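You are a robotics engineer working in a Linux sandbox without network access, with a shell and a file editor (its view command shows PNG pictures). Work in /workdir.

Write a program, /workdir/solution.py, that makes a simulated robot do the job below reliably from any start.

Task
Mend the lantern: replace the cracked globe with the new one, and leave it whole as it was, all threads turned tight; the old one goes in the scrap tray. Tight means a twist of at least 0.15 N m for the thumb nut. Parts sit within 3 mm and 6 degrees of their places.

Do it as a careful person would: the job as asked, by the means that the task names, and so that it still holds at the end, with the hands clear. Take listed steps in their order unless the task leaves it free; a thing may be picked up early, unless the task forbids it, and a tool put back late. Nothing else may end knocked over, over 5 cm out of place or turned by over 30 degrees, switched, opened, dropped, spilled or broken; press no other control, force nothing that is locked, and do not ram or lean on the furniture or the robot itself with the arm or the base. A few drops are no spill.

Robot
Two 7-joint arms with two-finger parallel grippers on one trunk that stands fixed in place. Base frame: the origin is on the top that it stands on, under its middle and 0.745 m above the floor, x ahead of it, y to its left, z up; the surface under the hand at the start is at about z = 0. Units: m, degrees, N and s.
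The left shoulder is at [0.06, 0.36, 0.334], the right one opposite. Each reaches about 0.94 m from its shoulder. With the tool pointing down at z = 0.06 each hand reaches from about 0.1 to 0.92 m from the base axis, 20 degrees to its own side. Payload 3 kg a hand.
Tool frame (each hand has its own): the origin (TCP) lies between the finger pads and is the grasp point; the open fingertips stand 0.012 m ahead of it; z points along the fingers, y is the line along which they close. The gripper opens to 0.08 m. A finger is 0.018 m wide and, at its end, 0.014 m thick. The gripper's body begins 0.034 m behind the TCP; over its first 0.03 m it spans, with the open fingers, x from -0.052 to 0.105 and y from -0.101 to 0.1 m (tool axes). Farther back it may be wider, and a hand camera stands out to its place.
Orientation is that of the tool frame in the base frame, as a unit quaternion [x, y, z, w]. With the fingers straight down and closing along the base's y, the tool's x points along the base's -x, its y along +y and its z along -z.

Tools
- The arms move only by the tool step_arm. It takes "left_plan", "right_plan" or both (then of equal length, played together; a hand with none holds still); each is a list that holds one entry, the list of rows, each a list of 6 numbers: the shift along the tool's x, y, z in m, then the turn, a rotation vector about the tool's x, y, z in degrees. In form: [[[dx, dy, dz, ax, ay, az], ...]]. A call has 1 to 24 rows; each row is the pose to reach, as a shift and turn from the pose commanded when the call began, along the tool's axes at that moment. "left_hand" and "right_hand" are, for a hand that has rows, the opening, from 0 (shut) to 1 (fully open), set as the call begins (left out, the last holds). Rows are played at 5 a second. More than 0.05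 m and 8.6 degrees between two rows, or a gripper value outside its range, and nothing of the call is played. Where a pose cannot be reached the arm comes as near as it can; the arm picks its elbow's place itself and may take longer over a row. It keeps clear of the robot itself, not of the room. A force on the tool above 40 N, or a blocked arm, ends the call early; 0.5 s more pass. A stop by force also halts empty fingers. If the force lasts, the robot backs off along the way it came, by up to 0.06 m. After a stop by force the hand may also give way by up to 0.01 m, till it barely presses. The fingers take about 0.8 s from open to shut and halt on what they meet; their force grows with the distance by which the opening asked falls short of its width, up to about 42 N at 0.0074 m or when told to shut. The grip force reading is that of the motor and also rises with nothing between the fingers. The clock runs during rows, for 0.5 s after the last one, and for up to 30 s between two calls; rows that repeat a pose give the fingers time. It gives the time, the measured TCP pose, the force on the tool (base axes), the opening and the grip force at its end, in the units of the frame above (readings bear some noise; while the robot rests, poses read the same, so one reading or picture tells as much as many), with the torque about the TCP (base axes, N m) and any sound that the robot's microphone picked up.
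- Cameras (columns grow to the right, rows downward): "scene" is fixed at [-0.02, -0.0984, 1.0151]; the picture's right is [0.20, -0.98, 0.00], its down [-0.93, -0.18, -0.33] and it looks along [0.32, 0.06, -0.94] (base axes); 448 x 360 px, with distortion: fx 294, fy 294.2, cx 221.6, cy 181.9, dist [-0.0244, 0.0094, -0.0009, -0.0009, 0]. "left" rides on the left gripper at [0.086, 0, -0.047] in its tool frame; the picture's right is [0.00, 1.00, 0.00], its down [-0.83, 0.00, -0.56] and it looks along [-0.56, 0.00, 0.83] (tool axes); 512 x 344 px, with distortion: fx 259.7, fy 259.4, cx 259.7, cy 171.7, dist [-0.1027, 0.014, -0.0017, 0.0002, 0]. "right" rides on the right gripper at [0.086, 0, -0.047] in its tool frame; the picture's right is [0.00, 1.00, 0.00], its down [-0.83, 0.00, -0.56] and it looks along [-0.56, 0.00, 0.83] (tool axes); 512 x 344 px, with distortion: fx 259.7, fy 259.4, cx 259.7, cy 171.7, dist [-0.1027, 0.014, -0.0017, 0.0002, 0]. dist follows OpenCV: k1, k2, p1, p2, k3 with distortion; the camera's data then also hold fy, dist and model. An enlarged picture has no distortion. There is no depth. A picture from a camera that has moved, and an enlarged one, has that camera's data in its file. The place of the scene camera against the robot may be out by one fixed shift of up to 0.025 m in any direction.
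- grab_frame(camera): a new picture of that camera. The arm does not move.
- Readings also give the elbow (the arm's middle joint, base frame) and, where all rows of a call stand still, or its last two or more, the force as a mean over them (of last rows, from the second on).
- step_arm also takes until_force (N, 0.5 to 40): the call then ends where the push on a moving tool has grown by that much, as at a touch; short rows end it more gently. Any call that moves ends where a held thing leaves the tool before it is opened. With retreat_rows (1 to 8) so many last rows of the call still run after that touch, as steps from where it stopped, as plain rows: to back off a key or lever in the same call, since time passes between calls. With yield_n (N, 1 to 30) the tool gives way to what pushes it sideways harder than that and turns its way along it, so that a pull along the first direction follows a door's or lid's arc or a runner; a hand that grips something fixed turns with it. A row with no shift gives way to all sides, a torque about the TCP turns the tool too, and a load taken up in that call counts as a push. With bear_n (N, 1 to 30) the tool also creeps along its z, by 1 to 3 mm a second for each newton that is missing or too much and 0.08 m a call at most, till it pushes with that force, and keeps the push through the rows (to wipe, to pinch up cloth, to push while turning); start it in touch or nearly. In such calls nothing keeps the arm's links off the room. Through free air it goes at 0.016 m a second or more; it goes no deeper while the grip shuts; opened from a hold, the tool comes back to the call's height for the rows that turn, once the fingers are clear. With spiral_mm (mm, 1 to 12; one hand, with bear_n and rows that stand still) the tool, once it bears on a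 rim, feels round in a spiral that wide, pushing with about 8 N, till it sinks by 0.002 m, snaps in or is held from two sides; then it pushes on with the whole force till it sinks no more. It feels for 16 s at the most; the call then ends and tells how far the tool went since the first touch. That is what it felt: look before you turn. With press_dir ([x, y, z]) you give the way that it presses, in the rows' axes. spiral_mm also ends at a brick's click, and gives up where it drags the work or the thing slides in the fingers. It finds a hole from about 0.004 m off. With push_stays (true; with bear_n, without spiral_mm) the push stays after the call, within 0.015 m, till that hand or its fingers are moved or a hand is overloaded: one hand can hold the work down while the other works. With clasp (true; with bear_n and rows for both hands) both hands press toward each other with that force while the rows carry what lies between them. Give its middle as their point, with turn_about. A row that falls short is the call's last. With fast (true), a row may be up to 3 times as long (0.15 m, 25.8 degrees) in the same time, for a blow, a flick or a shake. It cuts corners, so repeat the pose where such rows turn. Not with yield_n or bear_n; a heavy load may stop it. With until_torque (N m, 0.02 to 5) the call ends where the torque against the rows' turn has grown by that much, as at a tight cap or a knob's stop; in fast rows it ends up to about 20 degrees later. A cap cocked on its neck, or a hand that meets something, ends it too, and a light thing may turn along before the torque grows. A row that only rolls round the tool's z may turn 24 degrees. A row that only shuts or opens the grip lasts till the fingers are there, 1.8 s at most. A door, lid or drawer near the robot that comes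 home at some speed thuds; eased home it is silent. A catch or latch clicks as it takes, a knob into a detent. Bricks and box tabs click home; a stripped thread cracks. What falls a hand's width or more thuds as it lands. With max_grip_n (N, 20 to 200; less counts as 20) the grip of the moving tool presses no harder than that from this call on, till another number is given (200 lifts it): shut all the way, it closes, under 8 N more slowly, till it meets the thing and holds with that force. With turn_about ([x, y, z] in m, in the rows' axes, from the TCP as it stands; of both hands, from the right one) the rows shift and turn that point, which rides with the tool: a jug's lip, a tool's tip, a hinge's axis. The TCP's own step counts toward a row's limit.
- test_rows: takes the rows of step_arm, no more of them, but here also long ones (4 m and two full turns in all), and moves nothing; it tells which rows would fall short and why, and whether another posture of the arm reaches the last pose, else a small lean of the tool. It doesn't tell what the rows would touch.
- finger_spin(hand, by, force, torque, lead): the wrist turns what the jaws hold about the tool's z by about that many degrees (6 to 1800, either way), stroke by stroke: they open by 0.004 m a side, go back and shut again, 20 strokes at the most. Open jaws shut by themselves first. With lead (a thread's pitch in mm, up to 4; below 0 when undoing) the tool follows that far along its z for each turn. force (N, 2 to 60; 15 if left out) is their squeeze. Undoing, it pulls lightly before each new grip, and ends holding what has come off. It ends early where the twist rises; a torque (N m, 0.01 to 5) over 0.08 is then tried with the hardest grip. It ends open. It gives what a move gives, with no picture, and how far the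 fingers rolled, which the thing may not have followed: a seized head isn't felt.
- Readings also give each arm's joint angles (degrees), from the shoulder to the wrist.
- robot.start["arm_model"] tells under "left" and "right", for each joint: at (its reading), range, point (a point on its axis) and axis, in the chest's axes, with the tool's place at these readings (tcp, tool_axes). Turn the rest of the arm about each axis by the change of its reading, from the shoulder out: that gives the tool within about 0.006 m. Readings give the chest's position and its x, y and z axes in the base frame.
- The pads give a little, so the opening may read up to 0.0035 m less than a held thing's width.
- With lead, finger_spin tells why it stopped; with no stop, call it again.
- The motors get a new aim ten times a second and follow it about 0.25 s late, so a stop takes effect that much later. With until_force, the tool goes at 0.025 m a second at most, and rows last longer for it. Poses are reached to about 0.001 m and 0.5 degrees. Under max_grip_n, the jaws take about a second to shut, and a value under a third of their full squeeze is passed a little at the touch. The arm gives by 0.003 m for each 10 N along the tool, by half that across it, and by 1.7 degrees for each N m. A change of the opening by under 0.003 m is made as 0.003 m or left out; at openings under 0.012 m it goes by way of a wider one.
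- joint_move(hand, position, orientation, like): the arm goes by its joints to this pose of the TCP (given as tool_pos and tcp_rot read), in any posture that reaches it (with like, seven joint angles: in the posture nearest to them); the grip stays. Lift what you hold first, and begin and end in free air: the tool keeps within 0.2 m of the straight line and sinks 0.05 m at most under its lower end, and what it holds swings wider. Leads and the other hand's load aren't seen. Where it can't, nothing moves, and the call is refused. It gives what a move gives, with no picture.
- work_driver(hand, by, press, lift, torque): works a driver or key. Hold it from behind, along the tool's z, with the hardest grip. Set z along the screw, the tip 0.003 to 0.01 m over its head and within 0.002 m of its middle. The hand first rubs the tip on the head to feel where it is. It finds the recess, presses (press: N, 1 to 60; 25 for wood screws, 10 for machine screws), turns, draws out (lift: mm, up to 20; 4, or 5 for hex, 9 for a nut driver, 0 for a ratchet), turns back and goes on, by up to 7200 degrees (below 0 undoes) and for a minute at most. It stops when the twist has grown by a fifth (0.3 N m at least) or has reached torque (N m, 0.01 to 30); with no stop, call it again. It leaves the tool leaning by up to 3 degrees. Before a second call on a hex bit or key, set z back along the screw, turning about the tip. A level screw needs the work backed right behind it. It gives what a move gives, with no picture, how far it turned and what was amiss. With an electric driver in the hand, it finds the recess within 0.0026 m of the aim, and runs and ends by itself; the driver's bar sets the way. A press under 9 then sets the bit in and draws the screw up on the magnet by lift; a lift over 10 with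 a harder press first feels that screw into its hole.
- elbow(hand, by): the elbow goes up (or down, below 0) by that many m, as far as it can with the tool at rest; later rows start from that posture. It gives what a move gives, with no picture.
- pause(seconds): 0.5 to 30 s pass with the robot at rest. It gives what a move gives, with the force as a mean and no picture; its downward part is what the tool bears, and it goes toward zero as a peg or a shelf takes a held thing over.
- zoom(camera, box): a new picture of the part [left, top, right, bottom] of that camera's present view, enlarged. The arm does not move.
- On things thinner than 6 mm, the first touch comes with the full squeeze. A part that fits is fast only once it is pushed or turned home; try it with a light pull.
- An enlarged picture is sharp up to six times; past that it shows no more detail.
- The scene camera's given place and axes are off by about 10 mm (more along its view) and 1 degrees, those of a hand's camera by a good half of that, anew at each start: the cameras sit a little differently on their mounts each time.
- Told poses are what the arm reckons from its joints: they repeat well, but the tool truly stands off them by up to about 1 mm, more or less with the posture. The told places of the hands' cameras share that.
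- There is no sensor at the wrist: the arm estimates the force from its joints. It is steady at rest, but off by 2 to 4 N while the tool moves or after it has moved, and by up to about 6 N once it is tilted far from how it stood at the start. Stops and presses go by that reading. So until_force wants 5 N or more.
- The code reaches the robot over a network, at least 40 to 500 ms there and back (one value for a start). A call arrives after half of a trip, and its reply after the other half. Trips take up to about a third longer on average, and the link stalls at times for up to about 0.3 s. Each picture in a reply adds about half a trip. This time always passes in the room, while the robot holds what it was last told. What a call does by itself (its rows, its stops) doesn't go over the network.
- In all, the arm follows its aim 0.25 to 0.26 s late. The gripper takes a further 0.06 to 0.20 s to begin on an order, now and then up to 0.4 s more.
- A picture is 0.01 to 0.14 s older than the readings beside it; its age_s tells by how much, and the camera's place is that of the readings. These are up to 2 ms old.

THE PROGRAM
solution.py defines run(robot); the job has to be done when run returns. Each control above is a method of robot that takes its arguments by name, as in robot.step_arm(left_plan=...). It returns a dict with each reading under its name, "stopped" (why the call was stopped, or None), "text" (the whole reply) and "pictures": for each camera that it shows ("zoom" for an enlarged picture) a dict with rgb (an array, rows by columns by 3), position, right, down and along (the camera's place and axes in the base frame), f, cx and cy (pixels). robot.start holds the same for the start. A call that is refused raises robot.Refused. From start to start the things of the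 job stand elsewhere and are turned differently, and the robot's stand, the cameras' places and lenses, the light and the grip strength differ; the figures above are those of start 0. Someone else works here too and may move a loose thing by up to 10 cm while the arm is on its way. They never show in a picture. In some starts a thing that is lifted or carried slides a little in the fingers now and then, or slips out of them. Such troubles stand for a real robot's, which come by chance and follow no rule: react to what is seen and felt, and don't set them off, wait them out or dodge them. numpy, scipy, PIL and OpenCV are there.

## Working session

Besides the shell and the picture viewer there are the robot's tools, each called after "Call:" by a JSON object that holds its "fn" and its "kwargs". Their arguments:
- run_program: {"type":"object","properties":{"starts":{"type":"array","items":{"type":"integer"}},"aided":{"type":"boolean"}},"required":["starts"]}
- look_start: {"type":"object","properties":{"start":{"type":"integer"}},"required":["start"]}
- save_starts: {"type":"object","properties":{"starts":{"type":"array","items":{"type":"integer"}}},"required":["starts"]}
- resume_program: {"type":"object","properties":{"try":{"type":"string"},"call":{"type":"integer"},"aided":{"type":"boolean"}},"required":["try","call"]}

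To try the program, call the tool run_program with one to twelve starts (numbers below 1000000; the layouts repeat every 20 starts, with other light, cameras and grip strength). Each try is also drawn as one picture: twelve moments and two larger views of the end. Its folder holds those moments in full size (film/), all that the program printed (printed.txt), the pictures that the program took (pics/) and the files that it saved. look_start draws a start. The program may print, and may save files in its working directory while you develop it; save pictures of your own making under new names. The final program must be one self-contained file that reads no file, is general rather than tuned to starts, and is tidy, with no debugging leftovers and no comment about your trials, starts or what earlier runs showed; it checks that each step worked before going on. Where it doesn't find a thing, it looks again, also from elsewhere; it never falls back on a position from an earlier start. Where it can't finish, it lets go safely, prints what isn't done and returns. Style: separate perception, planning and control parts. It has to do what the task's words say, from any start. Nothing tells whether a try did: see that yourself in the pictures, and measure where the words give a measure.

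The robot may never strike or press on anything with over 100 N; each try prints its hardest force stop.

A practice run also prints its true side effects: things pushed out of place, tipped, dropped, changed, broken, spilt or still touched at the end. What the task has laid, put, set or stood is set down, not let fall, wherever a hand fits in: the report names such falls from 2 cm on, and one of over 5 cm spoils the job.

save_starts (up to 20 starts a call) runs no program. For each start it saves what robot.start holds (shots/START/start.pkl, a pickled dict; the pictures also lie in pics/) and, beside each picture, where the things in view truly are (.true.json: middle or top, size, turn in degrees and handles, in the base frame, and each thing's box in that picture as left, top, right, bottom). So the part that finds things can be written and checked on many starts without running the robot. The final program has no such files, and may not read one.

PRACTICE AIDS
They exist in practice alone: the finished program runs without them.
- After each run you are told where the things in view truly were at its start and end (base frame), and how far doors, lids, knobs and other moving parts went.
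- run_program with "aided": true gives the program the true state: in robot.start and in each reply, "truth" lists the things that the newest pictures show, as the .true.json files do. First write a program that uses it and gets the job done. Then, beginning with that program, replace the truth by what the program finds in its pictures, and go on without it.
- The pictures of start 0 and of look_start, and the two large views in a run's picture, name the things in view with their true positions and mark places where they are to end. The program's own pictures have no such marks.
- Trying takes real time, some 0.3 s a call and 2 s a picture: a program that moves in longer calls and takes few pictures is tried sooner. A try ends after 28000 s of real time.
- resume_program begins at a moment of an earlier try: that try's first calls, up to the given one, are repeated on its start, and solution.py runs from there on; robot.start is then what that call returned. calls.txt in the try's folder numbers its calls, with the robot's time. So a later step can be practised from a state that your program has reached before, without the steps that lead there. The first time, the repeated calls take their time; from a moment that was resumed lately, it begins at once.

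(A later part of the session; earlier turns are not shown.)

```bash
cd /workdir; cat src/20_plan.py src/30_arm.py
```

```text
# ======================================================================================
# Planning
# ======================================================================================

NEAR_REACH, FAR_REACH = 0.29, 0.83      # from an arm's shoulder, with the fingers down
WRIST_RANGE = (-205.0, 115.0)
TRUNK_FRONT = 0.12                      # nothing is set down nearer to the robot than this x
HAND_OUTLINE = np.array([[x, y] for x in (-0.045, 0, 0.04) for y in np.linspace(-0.1, 0.1, 9)]
                        + [[x, y] for x in (0.065, 0.09, 0.115) for y in (-0.04, 0, 0.04)])
FINGER_OUTLINE = np.array([[x, y] for x in (-0.01, 0.01) for y in (-0.017, 0, 0.017)])


class Obstacle(NamedTuple):
    xy: np.ndarray
    radius: float
    top: float


def reach_margin(arm, places):
    """How far inside the arm's reach the worst of the places lies."""
    distances = [length(np.asarray(xy)[:2] - arm.shoulder) for xy in places]
    return min(min(distances) - NEAR_REACH, FAR_REACH - max(distances))


def within_reach(arm, position):
    """The nearest position that the arm reaches."""
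    far = FAR_REACH - 0.3 * max(position[2] - 0.2, 0)
    distance = np.clip(length(position[:2] - arm.shoulder), NEAR_REACH + 0.01, far)
    return at(arm.shoulder + distance * heading(arm.azimuth(position)), position[2])


def wrist_angle(arm, xy, yaw):
    return arm.side * (yaw - arm.azimuth(xy))


def usable_yaws(arm, xy, yaw=0.0, period=30.0, swing=10.0):
    """The yaws, a period apart, that the wrist can take at xy with swing to spare, the easiest first."""
    low, high = WRIST_RANGE
    yaws = yaw + period * np.arange(-round(720 / period), round(720 / period) + 1)
    yaws = [one for one in yaws if low + swing < wrist_angle(arm, xy, one) < high - swing]
    return sorted(yaws, key=lambda one: abs(wrist_angle(arm, xy, one) - (low + high) / 2))


def nearest_yaw(arm, xy, yaw=0.0, period=30.0):
    return min(usable_yaws(arm, xy, yaw, period), key=lambda one: abs(one - arm.yaw))


def viewpoint(arm, point, yaw, above, back=0.02):
    """A TCP position above a point, set back so that the fingers do not hide it."""
    return within_reach(arm, point + UP * above - back * tool_axes(yaw)[:, 0])


def half_stroke(rise):
    """How far to either side fingers on a nut can swing before they meet the hood's dome."""
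    return float(np.clip(33 + 3500 * rise, 33, 48))


def carrying_pose(part, position, yaw):
    """The tool's (position, yaw, pitch) that holds a part upright with its top at a position."""
    axis = part.in_hand.axes[:, 2]
    pitch = math.degrees(math.atan2(axis[0], -axis[2]))
    return position - tool_axes(yaw, pitch) @ part.in_hand.position, yaw, pitch


def yaw_in_hand(part):
    """The yaw of a held part, less that of the tool."""
    return bearing(tool_axes(0) @ part.in_hand.axes[:, 0])


class Table:
    """Room on the table, as a survey shows it."""

    def __init__(self, survey):
        self.survey, self.even, self.stand = survey, survey.even_room(), survey.stand_room()

    def clearance(self, position, yaw, opening, obstacles):
        """How far the hand stays from the obstacles and from the leaflet's stand, which leans back."""
        axes = tool_axes(yaw)[:2, :2].T
        hand = position[:2] + HAND_OUTLINE @ axes
        fingers = position[:2] + np.concatenate([FINGER_OUTLINE + [0, side * opening / 2] for side in (-1, 1)]) @ axes
        gaps = [self.survey.read(self.stand, hand).min() + 0.3 * (position[2] + PALM) - 0.01]
        for obstacle in obstacles:
            for outline, bottom in ((hand, position[2] + PALM), (fingers, position[2] - FINGERTIP)):
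                if obstacle.top > bottom - 0.005:
                    gaps.append(np.linalg.norm(outline - obstacle.xy, axis=1).min() - obstacle.radius)
        return min(gaps)

    def grip_yaws(self, arm, position, yaws, opening, obstacles):
        """Those of the yaws that leave the hand room, as (cost, yaw), the best first."""
        found = [(self.clearance(position, yaw, opening, obstacles), yaw) for yaw in yaws]
        return sorted((5 * max(0.04 - room, 0) + abs(wrist_angle(arm, position, yaw) + 45) / 1500, yaw)
                      for room, yaw in found if room > 0.004)

    def resting_spots(self, arms, kind, near, obstacles):
        """Bare places in reach of the arms where the first can set a part down, as (xy, yaw), the best first."""
        spots = []
        for xy in self.survey.grid[::4, ::4].reshape(-1, 2):
            margin = min(reach_margin(arm, [xy]) for arm in arms)
            room = min([self.survey.read(self.even, xy)] + [length(xy - one.xy) - one.radius for one in obstacles])
            room -= max(kind.radius, kind.opening / 2)
            if xy[0] > TRUNK_FRONT and length(xy - near) < 0.5 and min(margin - 0.02, room - 0.005, self.survey.read(self.stand, xy) - 0.06) > 0:
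                position = at(xy, kind.height + kind.grip)
                for cost, yaw in self.grip_yaws(arms[0], position, usable_yaws(arms[0], xy, swing=30), kind.opening, obstacles)[:1]:
                    spots.append((cost + length(xy - near) + 2 * max(0.06 - margin, 0) + 4 * max(0.03 - room, 0), xy, yaw))
        return [spot[1:] for spot in sorted(spots, key=lambda spot: spot[0])]

# ======================================================================================
# Control
# ======================================================================================

class Arm:
    """One arm with its gripper and camera. A pose is a TCP position with a yaw and a pitch (see tool_axes)."""

    def __init__(self, robot, name):
        self.robot, self.name, self.reply = robot, name, robot.start
        self.side = 1 if name == "left" else -1
        self.model, self.chest = robot.start["arm_model"][name], np.array(robot.start["chest position"])
        self.shoulder = (self.chest + self.model["point"][0])[:2]
        self.lens = robot.start["pictures"][name]
        camera_axes = Rotation.from_matrix(np.c_[self.lens["right"], self.lens["down"], self.lens["along"]]).as_matrix()
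        self.mount = Mount(self.pose.inverse() @ Pose(np.array(self.lens["position"]), camera_axes))
        self.wood = None        # the table's colour in this camera
        self.held = None
        self.take_over()

    def reading(self, key):
        return self.reply[f"{self.name}_{key}"]

    @property
    def pose(self):
        return Pose(np.array(self.reading("tool_pos")), Rotation.from_quat(self.reading("tcp_rot")).as_matrix())

    @property
    def gap(self):
        return self.reading("finger_gap")

    @property
    def force(self):
        return np.array(self.reading("ft_force"))

    @property
    def twist(self):
        return self.reading("ft_torque")[2]

    def azimuth(self, position):
        return bearing(position[:2] - self.shoulder)

    def take_over(self):
        """Takes the measured pose for the commanded one, after a call that ended elsewhere than asked."""
        self.aim, self.aim_axes = self.pose
        rough = self.azimuth(self.aim) + self.side * self.reading("joint angles")[6]
        self.yaw = rough + wrap(bearing(self.aim_axes[:, 1]) - 90 - rough)
        self.pitch = math.degrees(math.asin(np.clip(self.aim_axes[2, 0], -1, 1)))

    def path(self, goals, step, turn, ease):
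        """Poses, one for each row, along straight lines through the goals."""
        poses, last = [], np.r_[self.aim, self.yaw, self.pitch]
        for goal in goals:
            change = goal - last
            rows = max(length(change[:3]) / step, length(change[3:]) / turn)
            count = max(1, math.ceil(rows * (1.5 if ease else 1) - 1e-6))
            for part in np.arange(1, count + 1) / count:
                poses.append(last + change * (part * part * (3 - 2 * part) if ease else part))
            last = goal
        return poses

    def rows(self, poses):
        shifts = [self.aim_axes.T @ (pose[:3] - self.aim) for pose in poses]
        turns = [Rotation.from_matrix(self.aim_axes.T @ tool_axes(*pose[3:])).as_rotvec(degrees=True) for pose in poses]
        turns = [turn * (1 - 360 / length(turn)) if abs(pose[3] - self.yaw) > 180 else turn for pose, turn in zip(poses, turns)]
        return [[float(value) for value in np.r_[shift, turn]] for shift, turn in zip(shifts, turns)]

    def goal(self, position=None, yaw=None, pitch=None):
        return np.r_[self.aim if position is None else position,
                     self.yaw if yaw is None else yaw, self.pitch if pitch is None else pitch]

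    def play(self, poses, opening=None, **options):
        """Plays poses as rows. Returns why it stopped early, or None."""
        if opening is not None:
            options[f"{self.name}_hand"] = float(np.clip(opening / 0.08, 0, 1))
        while poses:
            count = next((i for i, pose in enumerate(poses[:24]) if abs(pose[3] - self.yaw) > 150), 24)
            part, poses = poses[:count], poses[count:]
            self.reply = self.robot.step_arm(**{f"{self.name}_plan": [self.rows(part)]}, **options)
            options.pop(f"{self.name}_hand", None)
            self.aim, (self.yaw, self.pitch) = part[-1][:3].copy(), part[-1][3:]
            self.aim_axes = tool_axes(self.yaw, self.pitch)
            stop = self.reply["stopped"] or next((key for key in self.reply if "out of reach" in key), None)
            debug_move(self, stop)  # DEBUG
            if stop:
                self.take_over()
            if self.held and ("left the tool" in str(stop) or not self.holds(self.held)):
                raise Slip(f"the {self.held.name} slipped out of the fingers")
            if stop:
                return stop
        return None

    def move(self, *goals, step=0.045, turn=8.0, ease=False, wait=0, settle=0, **options):
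        poses = self.path(goals, step, turn, ease)
        return self.play([self.goal()] * wait + poses + poses[-1:] * settle, **options)

    def trim(self):
        """In free air: learns from the measured pose where the commanded one truly is."""
        position, axes = self.pose
        self.aim = self.aim + 0.7 * (position - self.aim)
        slant = Rotation.from_matrix(self.aim_axes.T @ axes).as_rotvec(degrees=True)
        self.aim_axes = self.aim_axes @ rotation(0.5 * slant)

    def grip(self, opening, **options):
        return self.play([self.goal()], opening=opening, **options)

    def look(self, points=None):
        """A picture from the hand camera; enlarged round the given points."""
        if points is None:
            picture = self.robot.grab_frame(camera=self.name)["pictures"][self.name]
        else:
            whole = View(self.lens, self.pose, self.mount.pose(), self.gap)
            pixels, size = whole.project(points), np.array([whole.width, whole.height])
            low, high = np.clip(pixels.min(0), 0, size), np.clip(pixels.max(0), 0, size)
            half = size * np.clip(np.max((high - low) / size), 0.2, 1.0) / 2
            middle = np.clip((low + high) / 2, half, size - half)
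            box = [int(round(value)) for value in np.r_[middle - half, middle + half]]
            picture = self.robot.zoom(camera=self.name, box=box)["pictures"]["zoom"]
        debug_view(self, picture)  # DEBUG
        return View(picture, self.pose, self.mount.pose(), self.gap)

    def posture(self, angles):
        """Goes by the joints to a posture."""
        position, axes = np.array(self.model["tcp"]), np.array(self.model["tool_axes"])
        for joint in reversed(range(7)):
            turn = rotation(np.array(self.model["axis"][joint]) * (angles[joint] - self.model["at"][joint]))
            position, axes = self.model["point"][joint] + turn @ (position - self.model["point"][joint]), turn @ axes
        self.reply = self.robot.joint_move(hand=self.name, position=(self.chest + position).tolist(),
                                           orientation=Rotation.from_matrix(axes).as_quat().tolist(),
                                           like=[float(angle) for angle in angles])
        debug_move(self, self.reply["stopped"])  # DEBUG
        self.take_over()

    def reaches(self, goals):
        reply = self.robot.test_rows(**{f"{self.name}_plan": [self.rows(goals)]})
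        log("   test", goals[-1], reply["text"][:150])  # DEBUG
        return not any("fall short" in key for key in reply)

    def go(self, *goals, **options):
        """A move that has to arrive."""
        stop = self.move(*goals, **options)
        if stop:
            raise Trouble(f"the {self.name} arm was stopped: {stop}")

    def holds(self, part):
        return abs(self.gap - part.kind.width) < 0.004

    def route(self, position, yaw, pitch=0.0, height=0.0):
        """Goals that lead to a pose: up to the height, across with room for the shoulder, and down."""
        height = max(height, min(self.aim[2], position[2]))
        first, last = self.goal(at(self.aim, max(height, self.aim[2]))), self.goal(at(position, max(height, position[2])), yaw, pitch)
        middle = (first + last) / 2
        middle[:2] = self.shoulder + heading(self.azimuth(middle)) * max(length(middle[:2] - self.shoulder), NEAR_REACH)
        goals = [first] * bool(first[2] > self.aim[2] + 0.002) + [middle, last]
        return goals + [self.goal(position, yaw, pitch)] * bool(last[2] > position[2] + 0.002)

    def travel(self, position, yaw, pitch=0.0, height=0.0, **options):
        self.go(*self.route(position, yaw, pitch, height), settle=1, **options)
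        self.trim()

    def centre_on(self, position, yaw=None, pitch=None, tolerance=0.0005):
        """Small corrections in free air, till the tool stands at the pose."""
        for _ in range(3):
            if length(self.pose.position - position) < tolerance and yaw is None:
                return
            self.go(self.goal(position, yaw, pitch), step=0.01, settle=1)
            self.aim, yaw = self.pose.position, None

    def lower(self, position):
        """Goes down with care where the way should be free."""
        for _ in range(2):
            before = self.aim[2]
            if not self.move(self.goal(position), step=0.012, settle=1, until_force=10):
                return self.trim()
            if before - self.aim[2] < 0.002:
                break
        raise Trouble(f"something is in the way of the {self.name} hand")

    def touch_down(self, z):
        """Goes slowly down till the tool bears, to a little below z at most. Returns whether it bears."""
        return "force" in str(self.move(self.goal(at(self.aim, z - 0.005)), step=0.0007, until_force=5))

    def rise(self, z):
        if self.aim[2] < z - 0.002:
            self.go(self.goal(at(self.aim, z)), step=0.03)
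```

```bash
cd /workdir; head -c 29000 src/40_job.py
```

```text
# ======================================================================================
# The job
# ======================================================================================

CLEAR = 0.2                 # TCP height at which empty fingers pass over the lantern
SPIN_GRIP = 0.0055          # TCP over a nut's top while it is turned
SPIN_OPENING = 0.032


class Bench:
    """Looking at, fetching and setting down the things on the table."""

    def __init__(self, robot):
        self.arms = [Arm(robot, name) for name in ("left", "right")]
        self.nuts = [Part("thumb nut", NUT, "brass", x, NUT_TOP) for x in POSTS]
        self.hood = Part("hood", HOOD, "paint", 0, HOOD_TOP)
        self.old = Part("cracked globe", GLOBE, "brass", 0, GLOBE_TOP)
        self.new = Part("new globe", GLOBE, "white", 0, GLOBE_TOP)
        self.parts = self.nuts + [self.hood, self.old, self.new]
        self.lantern = Lantern(self.nuts + [self.hood, self.old])
        self.arm = self.table = self.scrap = self.idle_turn = self.trouble = None
        self.surveys = 0

    # ---- arms ----

    def use(self, arm, work):
        """Makes an arm the working one, and turns the other's shoulder narrow side on to the work."""
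        idle = next(one for one in self.arms if one is not arm)
        turn = float(np.clip(-idle.side * idle.azimuth(np.asarray(work)), 10, 70))
        if arm is not self.arm:
            if self.arm:
                self.withdraw()
            for one in self.arms:
                one.rise(0.39)
        if arm is not self.arm or (abs(turn - self.idle_turn) > 12 and length(work[:2] - idle.shoulder) < 0.33):
            idle.posture([turn, 0, -turn - 55, 105, 0, 75, -45])
            self.idle_turn = turn
        if arm is not self.arm:
            arm.posture([5, -30, 0, 125, 0, 115, 0])
            self.arm = arm
        if arm.wood is None:
            arm.wood = table_colour([arm.look()])
        if self.lantern.pose and not arm.mount.proven:
            self.search_lantern()

    def withdraw(self):
        position = np.array([0.32, 0.08 * self.arm.side, 0.4])
        self.arm.travel(position, nearest_yaw(self.arm, position, self.arm.yaw), height=self.clear_height())

    def arm_for(self, places):
        """The arm that suits some places best; the working one unless it is cramped."""
        return max(self.arms, key=lambda arm: min(reach_margin(arm, places), 0.025) + 0.005 * (arm is self.arm))

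    def clear_height(self):
        """The TCP height at which the hand, with what it holds, passes over everything."""
        part = self.arm.held
        top = HOOD_TOP if self.hood in self.lantern.parts else STUD_TOP
        return max(CLEAR, top + 0.022 + part.in_hand.position[2] + part.kind.height) if part else CLEAR

    def obstacles(self, but):
        loose = [part for part in self.parts if part.pose is not None and part is not but]
        found = [Obstacle(part.pose.position[:2], part.kind.radius, part.pose.position[2]) for part in loose]
        found.append(Obstacle(self.lantern.pose.position[:2], TANK_RADIUS, HOOD_TOP))
        if self.old.pose is None and but is not self.old and self.scrap is not None:
            found.append(Obstacle(self.scrap[0], 0.04, GLOBE_HEIGHT + TRAY_FLOOR))
        return found

    # ---- looking ----

    def look_round(self):
        """Surveys the whole table, each time from other places."""
        arm, views = self.arm, []
        ahead, aside, yaw = ((0.35, 0.0, 0), (0.36, -0.05, 15), (0.38, 0.04, -15))[self.surveys % 3]
        self.surveys += 1
        across = sorted((0.33, 0.06, -0.2), key=lambda y: abs(arm.side * y - arm.aim[1]))
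        for y in sorted(across, reverse=across[0] > 0):
            arm.travel(np.array([ahead, arm.side * (y + aside), 0.45]), yaw, 30, height=self.clear_height())
            DBG["tag"] = "survey"  # DEBUG
            views.append(arm.look())
            if arm.held:
                views[-1].block(arm.held.hull(arm.pose @ arm.held.in_hand))
        arm.wood = table_colour(views)
        survey = Survey(views, arm.wood)
        self.table, self.scrap = Table(survey), survey.scrap_tray() or self.scrap
        return survey

    def hover(self, point, yaws, above, back=0.02, pitch=0.0):
        """Goes to look at a point, with the first of the yaws that is in reach. Returns whether one was."""
        arm = self.arm
        for yaw in yaws:
            position = viewpoint(arm, point, yaw, above, back)
            if arm.reaches(arm.route(position, yaw, pitch, self.clear_height())):
                arm.travel(position, yaw, pitch, self.clear_height())
                return True
        return False

    def calibrate(self, sighting, guess):
        """Learns how the camera sits on the hand from more views of the lantern. Returns the lantern's pose, or None."""
        arm, sightings = self.arm, [sighting]
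        guess, misfit = arm.mount.learn(sightings, guess)
        yaw = usable_yaws(arm, guess.position, guess.yaw + 90, 180, 55)[0]
        side = 1 if yaw < arm.yaw else -1
        for turn, pitch in ((50, 0), (0, 15), (-50, 0), (-25, 0), (0, 0), (25, 0)):
            if len(sightings) < 4 and self.hover(at(guess.position, NUT_TOP), [yaw + side * turn], 0.056, 0.01 + 0.003 * pitch, pitch):
                DBG["tag"] = "calibrate"  # DEBUG
                view = arm.look(guess.carry(np.concatenate([circle(point, 0.015) for point in sighting.points[::10]])))
                found = sight(view, sighting.shape, guess, 0.015, 0.005, 3, 1.0, sighting.covers)
                if found.good:
                    sightings.append(found)
                    guess, misfit = arm.mount.learn(sightings, guess)
                log("calibrate", round(found.support, 2), arm.mount.error, guess.position, guess.yaw, misfit)  # DEBUG
        arm.mount.proven = len(sightings) > 2 and misfit < 0.0007
        return guess if arm.mount.proven else None

    def see_lantern(self, view, reach=0.008, turn=6.0):
        """Updates the lantern's pose from a view. Returns whether it was found."""
        lantern, covers, part = self.lantern, self.lantern.covers, self.arm.held
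        if part:
            covers.append((part.shape, lantern.pose.inverse() @ view.carrier @ part.in_hand))
        found = sight(view, lantern.shape, lantern.pose, reach, 0.001, turn, covers=covers)
        debug_sight("lantern", found, self.arm)  # DEBUG
        if found.good:
            lantern.pose = upright(found.position, found.pose.yaw)
        return found.good

    def inspect_lantern(self, xy):
        """Looks for the lantern near xy, whichever way it is turned. Returns whether it was found."""
        arm, lantern = self.arm, self.lantern
        if not self.hover(at(xy, NUT_TOP), usable_yaws(arm, xy), 0.14):
            return False
        DBG["tag"] = "find"  # DEBUG
        guess = upright(at(xy, 0), lantern.pose.yaw if lantern.pose else 0.0)
        rise, lean = (0.0, 0.15) if arm.mount.proven else (0.015, 1.5)
        found = sight(arm.look(), lantern.shape, guess, 0.03, rise, 90, lean, lantern.covers)
        debug_sight("lantern?", found, arm)  # DEBUG
        pose = upright(at(found.position, 0), found.pose.yaw) if found.good else None
        if pose and not arm.mount.proven:
            pose = self.calibrate(found, pose)
        lantern.pose = pose or lantern.pose
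        return pose is not None

    def search_lantern(self):
        """Looks for the lantern where it last was, and then all over the table."""
        if self.lantern.pose and self.inspect_lantern(self.lantern.pose.position[:2]):
            return
        if not any(self.inspect_lantern(xy) for xy in self.look_round().lanterns()):
            raise Trouble("the lantern was not found")

    def overlook_lantern(self, turn, yaw=None):
        """A close look at the lantern, which may have swung round a post by turn. Returns whether it was found."""
        arm, pose = self.arm, self.lantern.pose
        yaw = nearest_yaw(arm, pose.position, pose.yaw + 90, 180) if yaw is None else yaw
        above = self.clear_height() + 0.006 - NUT_TOP
        arm.travel(viewpoint(arm, at(pose.position, NUT_TOP), yaw, above), yaw, height=self.clear_height() - 0.015)
        DBG["tag"] = "overview"  # DEBUG
        return self.see_lantern(arm.look(), 0.008 + POSTS[0] * math.radians(turn), turn)

    def find_lantern(self, turn=9.0, yaw=None):
        if not self.overlook_lantern(turn, yaw):
            self.search_lantern()
            if not self.overlook_lantern(4.0):
                raise Trouble("the lantern is not where it just was")

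    def see_part(self, part, guess, reach, turn=4.0, rise=0.004, lean=0.15):
        """A close look at an upright part. Returns its pose, or None."""
        covers = []
        if length((guess.position - self.lantern.pose.position)[:2]) < TANK_RADIUS:
            covers = [(BASE_SHAPE, guess.inverse() @ self.lantern.pose)]
        DBG["tag"] = "part"  # DEBUG
        view = self.arm.look(part.hull(guess, reach + 0.003))
        found = sight(view, part.shape, guess, reach, rise, 0 if part.kind.round else turn, lean, covers)
        debug_sight(part.name, found, self.arm)  # DEBUG
        return upright(found.position, found.pose.yaw) if found.good else None

    def see_on_lantern(self, part):
        """Looks whether a part that was let go over its place is on the lantern. Returns its pose there, or None."""
        lantern = self.lantern
        seat = lantern.pose @ upright(part.seat)
        self.arm.travel(seat.position + UP * 0.055, self.work_yaw(part), height=seat.position[2] + 0.055)
        pose = (self.see_part(part, lantern.place(part), 0.003)
                or self.see_part(part, seat @ upright(UP * 0.008), 0.008, 12, 0.009, 3.0))
        lantern.parts = [other for other in lantern.parts if other is not part] + [part] * bool(pose)
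        if pose:
            part.pose, part.rise = None, max(pose.position[2] - seat.position[2], 0.0)
        else:
            part.pose, part.yaw = upright(at(seat.position, part.kind.height)), None
        return pose

    def inspect_part(self, part, guess):
        """Looks for a loose part near a guess. Returns whether it was found."""
        xy = guess.position[:2]
        self.use(self.arm_for([xy]), xy)
        yaws = sorted(usable_yaws(self.arm, xy), key=lambda yaw: part.yaw is not None and abs(yaw - part.yaw))
        pose = self.hover(at(xy, CLEAR), yaws, 0, 0.01) and self.see_part(part, guess, 0.02, 90)
        if not pose or abs(pose.position[2] - part.kind.height - TRAY_FLOOR / 2) > 0.006:
            return False
        part.pose = pose
        return True

    def likely_places(self, part, survey):
        if part is self.new:
            return survey.white_globes()
        radius = min(part.kind.radius, DOME_RADIUS)
        others = self.obstacles(part)
        places = [xy for xy in survey.blobs(part.material, 0.6 * part.kind.height, radius)
                  if all(length(xy - other.xy) > 0.8 * other.radius for other in others)]
        return sorted(places, key=lambda xy: length(xy - part.pose.position[:2]))

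    def find_part(self, part):
        """Looks at a loose part from above; where it is not in its place, all over the table."""
        if part.pose is not None and self.inspect_part(part, part.pose):
            return
        for xy in self.likely_places(part, self.look_round()):
            if self.inspect_part(part, upright(at(xy, part.kind.height), part.pose.yaw if part.pose else 0.0)):
                return
        raise Trouble(f"the {part.name} was not found")

    def see_held(self, view):
        """Updates how the held part sits in the fingers."""
        part = self.arm.held
        found = sight_held(view, part)
        debug_sight("held " + part.name, found, self.arm, view.carrier.inverse() @ found.pose)  # DEBUG
        if not found.good:
            raise Trouble(f"the {part.name} is not as it was in the fingers")
        part.in_hand = view.carrier.inverse() @ found.pose
        return found.pose

    # ---- picking up and setting down ----

    def first_reached(self, position, yaws, swing=0.0):
        arm = self.arm
        for yaw in yaws:
            goals = arm.route(position, yaw, height=self.clear_height())
            if arm.reaches(goals + [arm.goal(position - UP * 0.006, yaw + turn, 0) for turn in {-swing, swing}]):
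                return yaw
        return None

    def work_yaw(self, part, swing=0.0):
        """The yaw for a part's place on the lantern: the fingers close along the posts' line on the hood, else across it."""
        position = self.lantern.place(part).position
        yaws = usable_yaws(self.arm, position, self.lantern.pose.yaw + 90 * (part is self.hood), 180, swing + 10)
        yaw = self.first_reached(position + UP * part.kind.grip, yaws, swing)
        if yaw is None:
            raise Trouble(f"the place of the {part.name} is out of reach")
        return yaw

    def loose_yaw(self, part):
        """The yaw at which to take a loose part."""
        arm, kind = self.arm, part.kind
        position = part.pose.position + UP * kind.grip
        yaws = usable_yaws(arm, position) if kind.round else usable_yaws(arm, position, part.pose.yaw + 90, 180)
        ranked = self.table.grip_yaws(arm, position, yaws, kind.opening, self.obstacles(part))
        ranked.sort(key=lambda item: item[0] + abs(item[1] - (arm.yaw if part.yaw is None else part.yaw)) / 1000)
        yaw = self.first_reached(position, [yaw for _, yaw in ranked])
        if yaw is None:
            raise Trouble(f"there is no room to take the {part.name}")
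        return yaw

    def pick_up(self, part, pose, yaw):
        arm, kind = self.arm, part.kind
        arm.travel(at(pose.position, CLEAR), yaw, height=CLEAR, opening=kind.opening)
        arm.lower(pose.position + UP * 0.035)
        pose = self.see_part(part, pose, 0.005)
        if pose is None:
            raise Trouble(f"the {part.name} is not where it just was")
        yaw = yaw if kind.round else yaw + wrap(pose.yaw + 90 - yaw, 180)
        arm.centre_on(pose.position + UP * 0.03, yaw)
        arm.lower(pose.position + UP * kind.grip)
        arm.centre_on(pose.position + UP * kind.grip)
        part.in_hand = arm.pose.inverse() @ pose
        arm.grip(0.0, max_grip_n=kind.squeeze)
        if not arm.holds(part):
            raise Trouble(f"the fingers missed the {part.name}")
        before, start = arm.force, arm.aim
        for height in (0.003, 0.009):
            arm.go(arm.goal(start + UP * height), step=0.003, settle=1)
            log("pull", part.name, arm.force - before, arm.gap)  # DEBUG
            if (before - arm.force)[2] > (4.5 if kind is NUT else 6.0):
                arm.go(arm.goal(start), step=0.003, settle=1)
                part.rise = min(part.rise, THREAD_LENGTH - THREAD_PITCH / 2)
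                raise Trouble(f"the {part.name} does not come off")
        arm.held, part.pose = part, None
        if part in self.lantern.parts:
            self.lantern.parts.remove(part)
        arm.go(arm.goal(start + UP * 0.025), step=0.008)
        arm.rise(self.clear_height())

    def bring_down(self, top, yaw, tolerance):
        """Lowers the held part, which hangs just above its place, till it rests with its top at a position."""
        arm, part = self.arm, self.arm.held
        for _ in range(4):
            before = arm.pose.position[2]
            bears = arm.touch_down(carrying_pose(part, top, yaw)[0][2])
            DBG["tag"] = "down"  # DEBUG
            over = self.see_held(arm.look()).position[2] - top[2]
            log("down", part.name, bears, round(over * 1000, 1), arm.force)  # DEBUG
            if bears and tolerance[0] < over < tolerance[1]:
                return
            if over < tolerance[0] or before - arm.pose.position[2] < 0.0003:
                break
        raise Trouble(f"the {part.name} does not rest in its place")

    def let_go(self):
        arm, part = self.arm, self.arm.held
        pose = arm.pose @ part.in_hand
        arm.held = None
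        arm.grip(part.kind.opening)
        return upright(pose.position, pose.yaw)

    def set_down(self, spots, floor, material):
        """Sets the held part on the first of the spots (xy, yaw) that is in reach and that the camera shows to be bare."""
        arm, part = self.arm, self.arm.held
        for xy, yaw in spots:
            top = at(xy, floor + part.kind.height)
            if self.first_reached(top + UP * part.kind.grip, [yaw]) is None:
                continue
            position, yaw, pitch = carrying_pose(part, top, yaw)
            arm.travel(at(position, self.clear_height()), yaw, pitch, self.clear_height(), step=0.03)
            DBG["tag"] = "spot"  # DEBUG
            view = arm.look()
            view.block(part.hull(self.see_held(view)))
            share = share_of(view, arm.wood, material, at(xy, floor), part.kind.radius + 0.012)
            log("spot", xy, yaw, share)  # DEBUG
            if share is not None and share < 0.85:
                return False
            arm.centre_on(*carrying_pose(part, at(xy, (view.carrier @ part.in_hand).position[2]), yaw), tolerance=0.003)
            arm.lower(carrying_pose(part, top + UP * 0.011, yaw)[0])
            self.bring_down(top, yaw, (-0.003, TRAY_FLOOR + 0.002))
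            part.pose, part.yaw = self.let_go(), yaw
            arm.rise(top[2] + 0.05)
            pose = self.see_part(part, part.pose, 0.005)
            arm.rise(CLEAR)
            if pose is None:
                raise Trouble(f"the {part.name} does not stand where it was set down")
            part.pose = pose
            return True
        return False

    def park(self, arms=()):
        """Sets the held part down on the table, in reach of the working arm and of the given ones."""
        part = self.arm.held
        for _ in range(3):
            near, obstacles = self.lantern.pose.position[:2], self.obstacles(part)
            if self.hood in self.lantern.parts:
                reserved = self.table.resting_spots([self.arm], HOOD, near, obstacles)[:1]
                obstacles += [Obstacle(xy, HOOD.radius + 0.01, HOOD_HEIGHT) for xy, _ in reserved]
            spots = self.table.resting_spots([self.arm, *arms], part.kind, near, obstacles)
            if self.set_down(spots[:30], 0.0, "floor"):
                return
            self.look_round()
        raise Trouble(f"there is no room for the {part.name}")

    def fetch(self, part, goal):
        """Takes a part in the hand of an arm that reaches the goal; where need be, the other arm brings it nearer."""
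        while self.arm.held is not part:
            if self.arm.held:
                self.park()
            if part in self.lantern.parts:
                place = self.lantern.place(part).position
                self.use(self.arm_for([place, goal]), place)
                self.find_lantern()
                self.pick_up(part, self.lantern.place(part), self.work_yaw(part))
            else:
                self.take_loose(part, goal)
            if reach_margin(self.arm, [goal]) < 0:
                self.park([arm for arm in self.arms if arm is not self.arm])

    def take_loose(self, part, goal):
        if part.pose is None:
            self.find_part(part)
        for _ in range(2):
            xy = part.pose.position[:2]
            arm = self.arm_for([xy, goal])
            self.use(arm if reach_margin(arm, [xy, goal]) > 0 else self.arm_for([xy]), xy)
            self.find_part(part)
            if length(part.pose.position[:2] - xy) < 0.02:
                break
        self.pick_up(part, part.pose, self.loose_yaw(part))

    def recover(self):
        """After a trouble: gets the hand back into free air, and notes where a lost part may be."""
        arm, part, slipped = self.arm, self.arm.held, isinstance(self.trouble, Slip)
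        self.trouble = None
        if slipped:
            arm.held, part.pose, part.yaw = None, upright(at(arm.pose.position, part.kind.height)), None
        elif not part and arm.gap > 0.01:
            arm.grip(arm.gap + 0.008)
        arm.move(arm.goal(at(arm.aim, max(arm.aim[2], self.clear_height()))), step=0.015, settle=1)
        if slipped:
            arm.grip(part.kind.opening)
            if length((part.pose.position - self.lantern.place(part).position)[:2]) < 0.02:
                self.see_on_lantern(part)


class Job(Bench):
    """The steps of the repair. Each can be called again after a trouble, and goes on from where things stand."""

    def __init__(self, robot):
        super().__init__(robot)
        self.seated = {}        # for each nut, the height at which the camera saw its top while it was tight

    def begin(self):
        self.use(self.arms[0], [0.3, 0.0])
        self.search_lantern()
        for xy in self.table.survey.white_globes()[:1]:
            self.new.pose = upright(at(xy, GLOBE_HEIGHT + TRAY_FLOOR))

    # ---- nuts on their posts ----

    def see_nut(self, nut, reach):
        """Looks at a nut between the fingers. Updates its height and the lantern's place, and returns its top."""
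        guess = self.lantern.place(nut)
        DBG["tag"] = "nut"  # DEBUG
        view = self.arm.look(circle(guess.position, NUT_RADIUS + reach + 0.002))
        found = sight(view, NUT_FACE, guess, reach, 0.002)
        if not found.good:
            raise Trouble("a nut is not where it just was")
        self.lantern.pose = upright(self.lantern.pose.position + at(found.position - guess.position, 0), self.lantern.pose.yaw)
        rise = found.position[2] - self.seated.setdefault(nut, found.position[2])
        nut.rise += (rise - nut.rise) * (0.35 if abs(rise - nut.rise) < 0.0006 else 1)
        log("nut", self.nuts.index(nut), round(found.support, 2), found.position, "rise", round(rise * 1000, 2), round(nut.rise * 1000, 2), "tool", np.round(self.arm.pose.inverse().carry(found.position) * 1000, 1), "yaw", round(self.arm.yaw), self.arm.force, self.arm.reply["clock"])  # DEBUG
        return found.position

    def face_nut(self, nut):
        """Readies an arm for work on a nut, and returns the yaw in the middle of its strokes."""
        if self.arm.held:
            self.park()
        for _ in range(2):
            place = self.lantern.place(nut).position
            self.use(self.arm_for([place]), place)
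            self.find_lantern()
            if self.arm is self.arm_for([self.lantern.place(nut).position]):
                break
        return self.work_yaw(nut, 48)

    def square(self, yaw):
        return yaw + wrap(self.lantern.pose.yaw - yaw, 180)

    def straddle(self, nut, yaw):
        """From above: brings the open fingers down on either side of a nut."""
        arm = self.arm
        top = self.lantern.place(nut).position
        arm.travel(top + UP * 0.035, yaw, height=top[2] + 0.035, opening=SPIN_OPENING, max_grip_n=NUT.squeeze)
        arm.lower(top + UP * SPIN_GRIP)

    def stroke(self, nut, top, turn, shift=np.zeros(3), speed=23.0):
        """Grips a nut and turns it by some degrees, while the tool also makes a small shift."""
        arm = self.arm
        arm.centre_on(top + UP * SPIN_GRIP, tolerance=0.0006)
        before = arm.pose.position  # DEBUG
        arm.go(arm.goal(arm.aim + shift + UP * THREAD_PITCH * turn / 360, arm.yaw + turn), turn=speed, wait=3, opening=0.0)
        log("      stroke", round(turn), "off", np.round((before - top) * 1000, 1), "shift", np.round(shift * 1000, 1), "moved", np.round((arm.pose.position - before) * 1000, 1), arm.force, arm.gap)  # DEBUG
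        if not arm.holds(nut):
            raise Trouble("the fingers do not turn the nut")
        nut.rise = float(np.clip(nut.rise + THREAD_PITCH * turn / 360, 0, THREAD_LENGTH))

    def spin(self, nut, sense, goal, extra=0):
        """Turns a nut up (sense 1) or down (-1) till its rise has passed the goal, and then by some extra strokes."""
        middle, stalled = self.face_nut(nut), 0
        arm, home = self.arm, self.lantern.place(nut).position
        while stalled < 2:
            first, middle = nut.rise, self.square(middle)
            self.straddle(nut, middle - sense * half_stroke(nut.rise))
            for count in range(9):
                top, left = self.see_nut(nut, 0.004), 360 * sense * (goal - nut.rise) / THREAD_PITCH
                if left < 15:
                    extra -= 1
                    if extra < 0:
                        return
                turn = sense * min(sense * (middle - arm.yaw) + half_stroke(nut.rise), left if sense < 0 else 180)
                if nut.rise < THREAD_LENGTH - THREAD_PITCH / 2:
                    shift = limited(0.2 * at(home - top, 0), 0.0006)    # keeps the lantern from walking off
                else:
                    shift = -0.0007 * UP * (sense < 0)                  # helps the thread to take
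                self.stroke(nut, top, turn, shift)
                back = middle - sense * half_stroke(nut.rise) if count < 8 else arm.yaw
                arm.go(arm.goal(top + UP * (SPIN_GRIP + THREAD_PITCH * turn / 360), back), turn=23, wait=2, settle=1, opening=SPIN_OPENING)
                arm.trim()
            self.find_lantern(15.0, arm.yaw)
            stalled += sense * (nut.rise - first) < 0.0008
        raise Trouble("a nut does not follow its thread")

    def take_off_nut(self, nut):
        if nut in self.lantern.parts:
            self.spin(nut, 1, THREAD_LENGTH - 0.0003, extra=3)
        self.put_aside(nut)

    def seat_nut(self, nut):
        """Short, slow strokes, till the nut is so hard to turn that the lantern turns along."""
        middle, lantern = self.face_nut(nut), self.lantern
        for _ in range(12):
            middle, before = self.square(middle), lantern.pose.yaw
            self.straddle(nut, middle + 12)
            self.stroke(nut, self.see_nut(nut, 0.004), -24, speed=4)
            self.arm.grip(SPIN_OPENING)
            self.find_lantern(25.0, self.arm.yaw)
            log("seat", "turned", round(wrap(before - lantern.pose.yaw), 1), "rise", nut.rise); show(self.arm, "thumb nut", "lantern base")  # DEBUG
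            if wrap(before - lantern.pose.yaw) > 2.5 and nut.rise < 0.0006:
                return
        if nut.rise > 0.0006:
            raise Trouble("a nut does not go home")

    def firm_stroke(self, nut):
        """A short stroke that bears on the nut, so that the lantern stands firm. Returns the twist that it took."""
        middle = self.face_nut(nut)
        arm = self.arm
        idle = [arm.twist]
        self.straddle(nut, middle + 10)
        idle.append(arm.twist)
        top = self.see_nut(nut, 0.004)
        arm.centre_on(top + UP * SPIN_GRIP)
        arm.grip(0.0)
        if not arm.holds(nut):
            raise Trouble("the fingers do not turn the nut")
        inward = limited(at(arm.shoulder - top[:2], 0), 0.0006) + limited(at(self.lantern.pose.position - top, 0), 0.0004)
        arm.go(arm.goal(arm.aim + inward - UP * 0.003), step=0.002)
        felt = []
        for _ in range(6):
            arm.go(arm.goal(yaw=arm.yaw - 3), turn=3)
            felt.append(arm.twist)
            log("      firm", arm.twist, arm.force, arm.pose.position); show(arm, "thumb nut", "lantern base")  # DEBUG
        arm.grip(SPIN_OPENING)
        idle.append(arm.twist)
        arm.rise(CLEAR)
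        idle.append(arm.twist)
        log("firm", felt, idle)  # DEBUG
        return max(np.mean(felt[i:i + 3]) for i in range(4)) - np.mean(idle)

    def tighten(self, nut):
        self.seat_nut(nut)
        for _ in range(4):
            twist = self.firm_stroke(nut)
            log("twist", twist)  # DEBUG
            if twist > TIGHT:
                print(f"A nut is tight, at about {twist:.2f} N m.")
                return
        raise Trouble("a nut does not get tight")

    # ---- parts off and on ----

    def put_aside(self, part):
        if part in self.lantern.parts or self.arm.held is part:
            self.fetch(part, self.lantern.place(part).position)
            self.park()

    def scrap_spots(self):
        """Places in the scrap tray, as (xy, yaw), the best first."""
        arm, (middle, side) = self.arm, self.scrap
        spots = []
        for along, across in itertools.product((0, -0.03, 0.03), (0, -0.02, 0.02)):
            xy = middle + along * heading(side) + across * heading(side + 90)
            position = at(xy, TRAY_FLOOR + GLOBE_HEIGHT + GLOBE.grip)
            ranked = self.table.grip_yaws(arm, position, usable_yaws(arm, xy), GLOBE.opening, self.obstacles(self.old))
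            spots += [(cost + 2 * length(xy - middle) + 3 * max(0.04 - reach_margin(arm, [xy]), 0), xy, yaw) for cost, yaw in ranked[:4]]
        return [spot[1:] for spot in sorted(spots, key=lambda spot: spot[0])]

    def scrap_old_globe(self):
        for _ in range(3):
            if self.scrap is not None:
                self.fetch(self.old, self.scrap[0])
                self.use(self.arm, self.scrap[0])
  
```

```bash
cd /workdir; tail -c +29001 src/40_job.py; cat dev/debug.py
```

```text
              if self.set_down(self.scrap_spots(), TRAY_FLOOR, "grey"):
                    return
            self.look_round()
        raise Trouble("the scrap tray was not found")

    def line_up(self, part, yaw, above):
        """Brings the held part straight above its place on the lantern, with both in view. Returns the yaw."""
        arm = self.arm
        for count in range(4):
            if not part.kind.round:
                yaw += wrap(self.lantern.pose.yaw - yaw_in_hand(part) - yaw, 180)
            position, yaw, pitch = carrying_pose(part, self.lantern.place(part).position + UP * above, yaw)
            if count and length(position - arm.pose.position) < 0.0008 and abs(pitch - arm.pitch) < 0.8 and abs(yaw - arm.yaw) < 0.6:
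                arm.centre_on(position, yaw, pitch, 0.0003)
                return yaw
            if abs(pitch) > 10:
                break
            if arm.aim[2] > position[2] + 0.02:
                arm.travel(at(position, arm.aim[2]), yaw, pitch, step=0.03)
                arm.lower(position)
            arm.centre_on(position, yaw, pitch)
            DBG["tag"] = "lineup"  # DEBUG
            view = arm.look()
            self.see_held(view)
            if not self.see_lantern(view, 0.003, 2.0):
                raise Trouble("the lantern is not where it just was")
        arm.rise(self.clear_height())
        self.park()
        raise Trouble(f"the {part.name} could not be lined up")

    def sits(self, part):
        """Looks whether a part that was set on the lantern is in its place."""
        place = self.lantern.pose.carry(part.seat + UP * THREAD_LENGTH * (part.kind is NUT))
        pose = self.see_on_lantern(part)
        return bool(pose) and length(pose.position - place) < 0.0022

    def fit(self, part):
        """Sets a part in its place on the lantern."""
        if part in self.lantern.parts and self.sits(part):
            return
        self.fetch(part, self.lantern.place(part).position)
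        part.rise = THREAD_LENGTH * (part.kind is NUT)
        self.find_lantern()
        arm, yaw = self.arm, self.work_yaw(part)
        if part is self.hood:   # the same way round as it was, if the wrist can
            yaws = usable_yaws(arm, self.lantern.pose.position, self.lantern.pose.yaw - yaw_in_hand(part), 360)
            yaw = self.first_reached(self.lantern.place(part).position, yaws) or yaw
        if part.kind is GLOBE:
            yaw = self.line_up(part, yaw, STUD_TOP + 0.015 + GLOBE_HEIGHT - GLOBE_TOP)
        yaw = self.line_up(part, yaw, part.kind.hover)
        if part is self.hood:
            arm.lower(arm.aim - UP * 0.012)
        self.bring_down(self.lantern.place(part).position, yaw, (-0.002, 0.0015))
        self.let_go()
        self.lantern.parts.append(part)
        if not self.sits(part):
            raise Trouble(f"the {part.name} does not sit in its place")

    def put_on_nut(self, nut):
        if nut not in self.lantern.parts or nut.rise > THREAD_LENGTH - THREAD_PITCH / 2:
            self.fit(nut)
        self.spin(nut, -1, 0.0004)

    def leave(self):
        if self.arm.held:
            self.park()
        self.withdraw()

    def steps(self):
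        first, second = self.nuts
        return [("find the lantern", self.begin),
                ("take off the first nut", lambda: self.take_off_nut(first)),
                ("take off the second nut", lambda: self.take_off_nut(second)),
                ("take off the hood", lambda: self.put_aside(self.hood)),
                ("put the cracked globe in the scrap tray", self.scrap_old_globe),
                ("put in the new globe", lambda: self.fit(self.new)),
                ("put on the hood", lambda: self.fit(self.hood)),
                ("screw on the first nut", lambda: self.put_on_nut(first)),
                ("screw on the second nut", lambda: self.put_on_nut(second)),
                ("tighten the second nut", lambda: self.tighten(second)),
                ("tighten the first nut", lambda: self.tighten(first)),
                ("take the hands away", self.leave)]


def attempt(job, robot, step, tries=6):
    """Runs a step till it works. Returns whether it did."""
    for _ in range(tries):
        try:
            if job.trouble and job.arm:
                job.recover()
            step()
            return True
        except (Trouble, robot.Refused) as trouble:
            print(f"Trouble: {trouble}")
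            log("TROUBLE", trouble, job.arm.reply["clock"]); show(job.arm)  # DEBUG
            job.trouble = trouble
    return False


def run(robot):
    job = Job(robot)
    job = debug_resume(robot) or job  # DEBUG
    steps = job.steps()
    for index, (name, step) in enumerate(steps):
        if debug_step(job, index, name): continue  # DEBUG
        if not attempt(job, robot, step):
            attempt(job, robot, job.leave, 2)
            print("Not done: " + "; ".join(name for name, _ in steps[index:]))
            return
    print("The lantern is mended.")

import pickle, time, os, copy
np.set_printoptions(precision=4, suppress=True, linewidth=220)
DBG = dict(views=0, quiet=True, tag='', first=0, t0=time.time())
def log(*a):
    with open('log.txt','a') as f: print(*a,file=f)
def debug_move(arm, stop):
    r = arm.reply
    extra = {k: v for k, v in r.items() if k not in ('text', 'truth', 'pictures', 'clock','stopped') and not k.startswith(('left_', 'right_', 'chest', 'head pan', 'right joints', 'left joints','stopped in')) and v is not None}
    if DBG['quiet'] and not stop and not extra: return
    p, R = arm.pose
    log(f"  ~[{r['clock']:.1f}] {arm.name[0]} {p} yaw {arm.yaw:.0f} err {np.round((p-arm.aim)*1000,1)} F {arm.reading('ft_force')} Tz {arm.reading('ft_torque')[2]} gap {arm.gap} q7 {arm.reading('joint angles')[6]} {str(stop or '')[:110]} {extra or ''}")
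def debug_view(arm, picture):
    DBG['views'] += 1
    pic = dict(picture); pic['rgb'] = cv2.imencode('.png', np.asarray(picture['rgb']))[1]
    with open('views.pkl', 'ab') as f:
        pickle.dump(dict(n=DBG['views'], tag=DBG['tag'], hand=arm.name, pic=pic, pose=tuple(arm.pose), mount=tuple(arm.mount.pose()), gap=arm.gap, clock=arm.reply['clock'], truth=arm.reply.get('truth'), wood=arm.wood), f)
def debug_sight(name,s,arm,held=None):
    log(f"  #{DBG['views']} [{arm.reply['clock']:.0f}] {name} sup {s.support:.2f} {np.round(s.position*1000,1)} yaw {s.pose.yaw:.1f} tilt {s.pose.tilt:.1f}", '' if held is None else f"in hand {np.round(held.position*1000,1)} pitch {math.degrees(math.atan2(held.axes[0,2],-held.axes[2,2])):.1f} gap {arm.gap}")
def truth(arm, *names):
    return [o for o in arm.reply.get('truth', []) if (o['name'] in names or not names) and 'centre' in o]
def show(arm, *names):
    if 'truth' in arm.reply: log('   truth', ' | '.join(f"{o['name'][:3]+o['name'][-5:]} {o.get('centre')} {o.get('yaw')} t{o.get('tilt')}" for o in truth(arm, *(names or ('thumb nut','lantern base','lantern hood','new globe','cracked globe')))))
def debug_scores(x): log('   scores',np.round(x,2))
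def debug_resume(robot):
    return resumed(robot) if 'resumed' in globals() else None
def debug_step(job,index,name):
    if index<DBG['first']: return True
    if index>=DBG.get('last',99): return True
    if job.arm:
        log('STEP',index,name,job.arm.reply['clock'],'real',round(time.time()-DBG['t0'])); show(job.arm)
        pickle.dump(dict(index=index,arm=job.arms.index(job.arm),clock=job.arm.reply['clock'],
            arms=[dict({k:getattr(a,k) for k in('aim','aim_axes','yaw','pitch','wood')},told=tuple(a.mount.told),error=a.mount.error,proven=a.mount.proven,held=job.parts.index(a.held) if a.held else None) for a in job.arms],
            parts=[dict(rise=p.rise,yaw=p.yaw,pose=p.pose and tuple(p.pose),in_hand=p.in_hand and tuple(p.in_hand),on=p in job.lantern.parts,seated=job.seated.get(p)) for p in job.parts],
            idle_turn=job.idle_turn,lantern=tuple(job.lantern.pose),scrap=job.scrap,even=np.uint8(np.minimum(job.table.even/0.002,255)),stand=np.uint8(np.minimum(job.table.stand/0.002,100))),open(f'cp_{index}.pkl','wb'))
```

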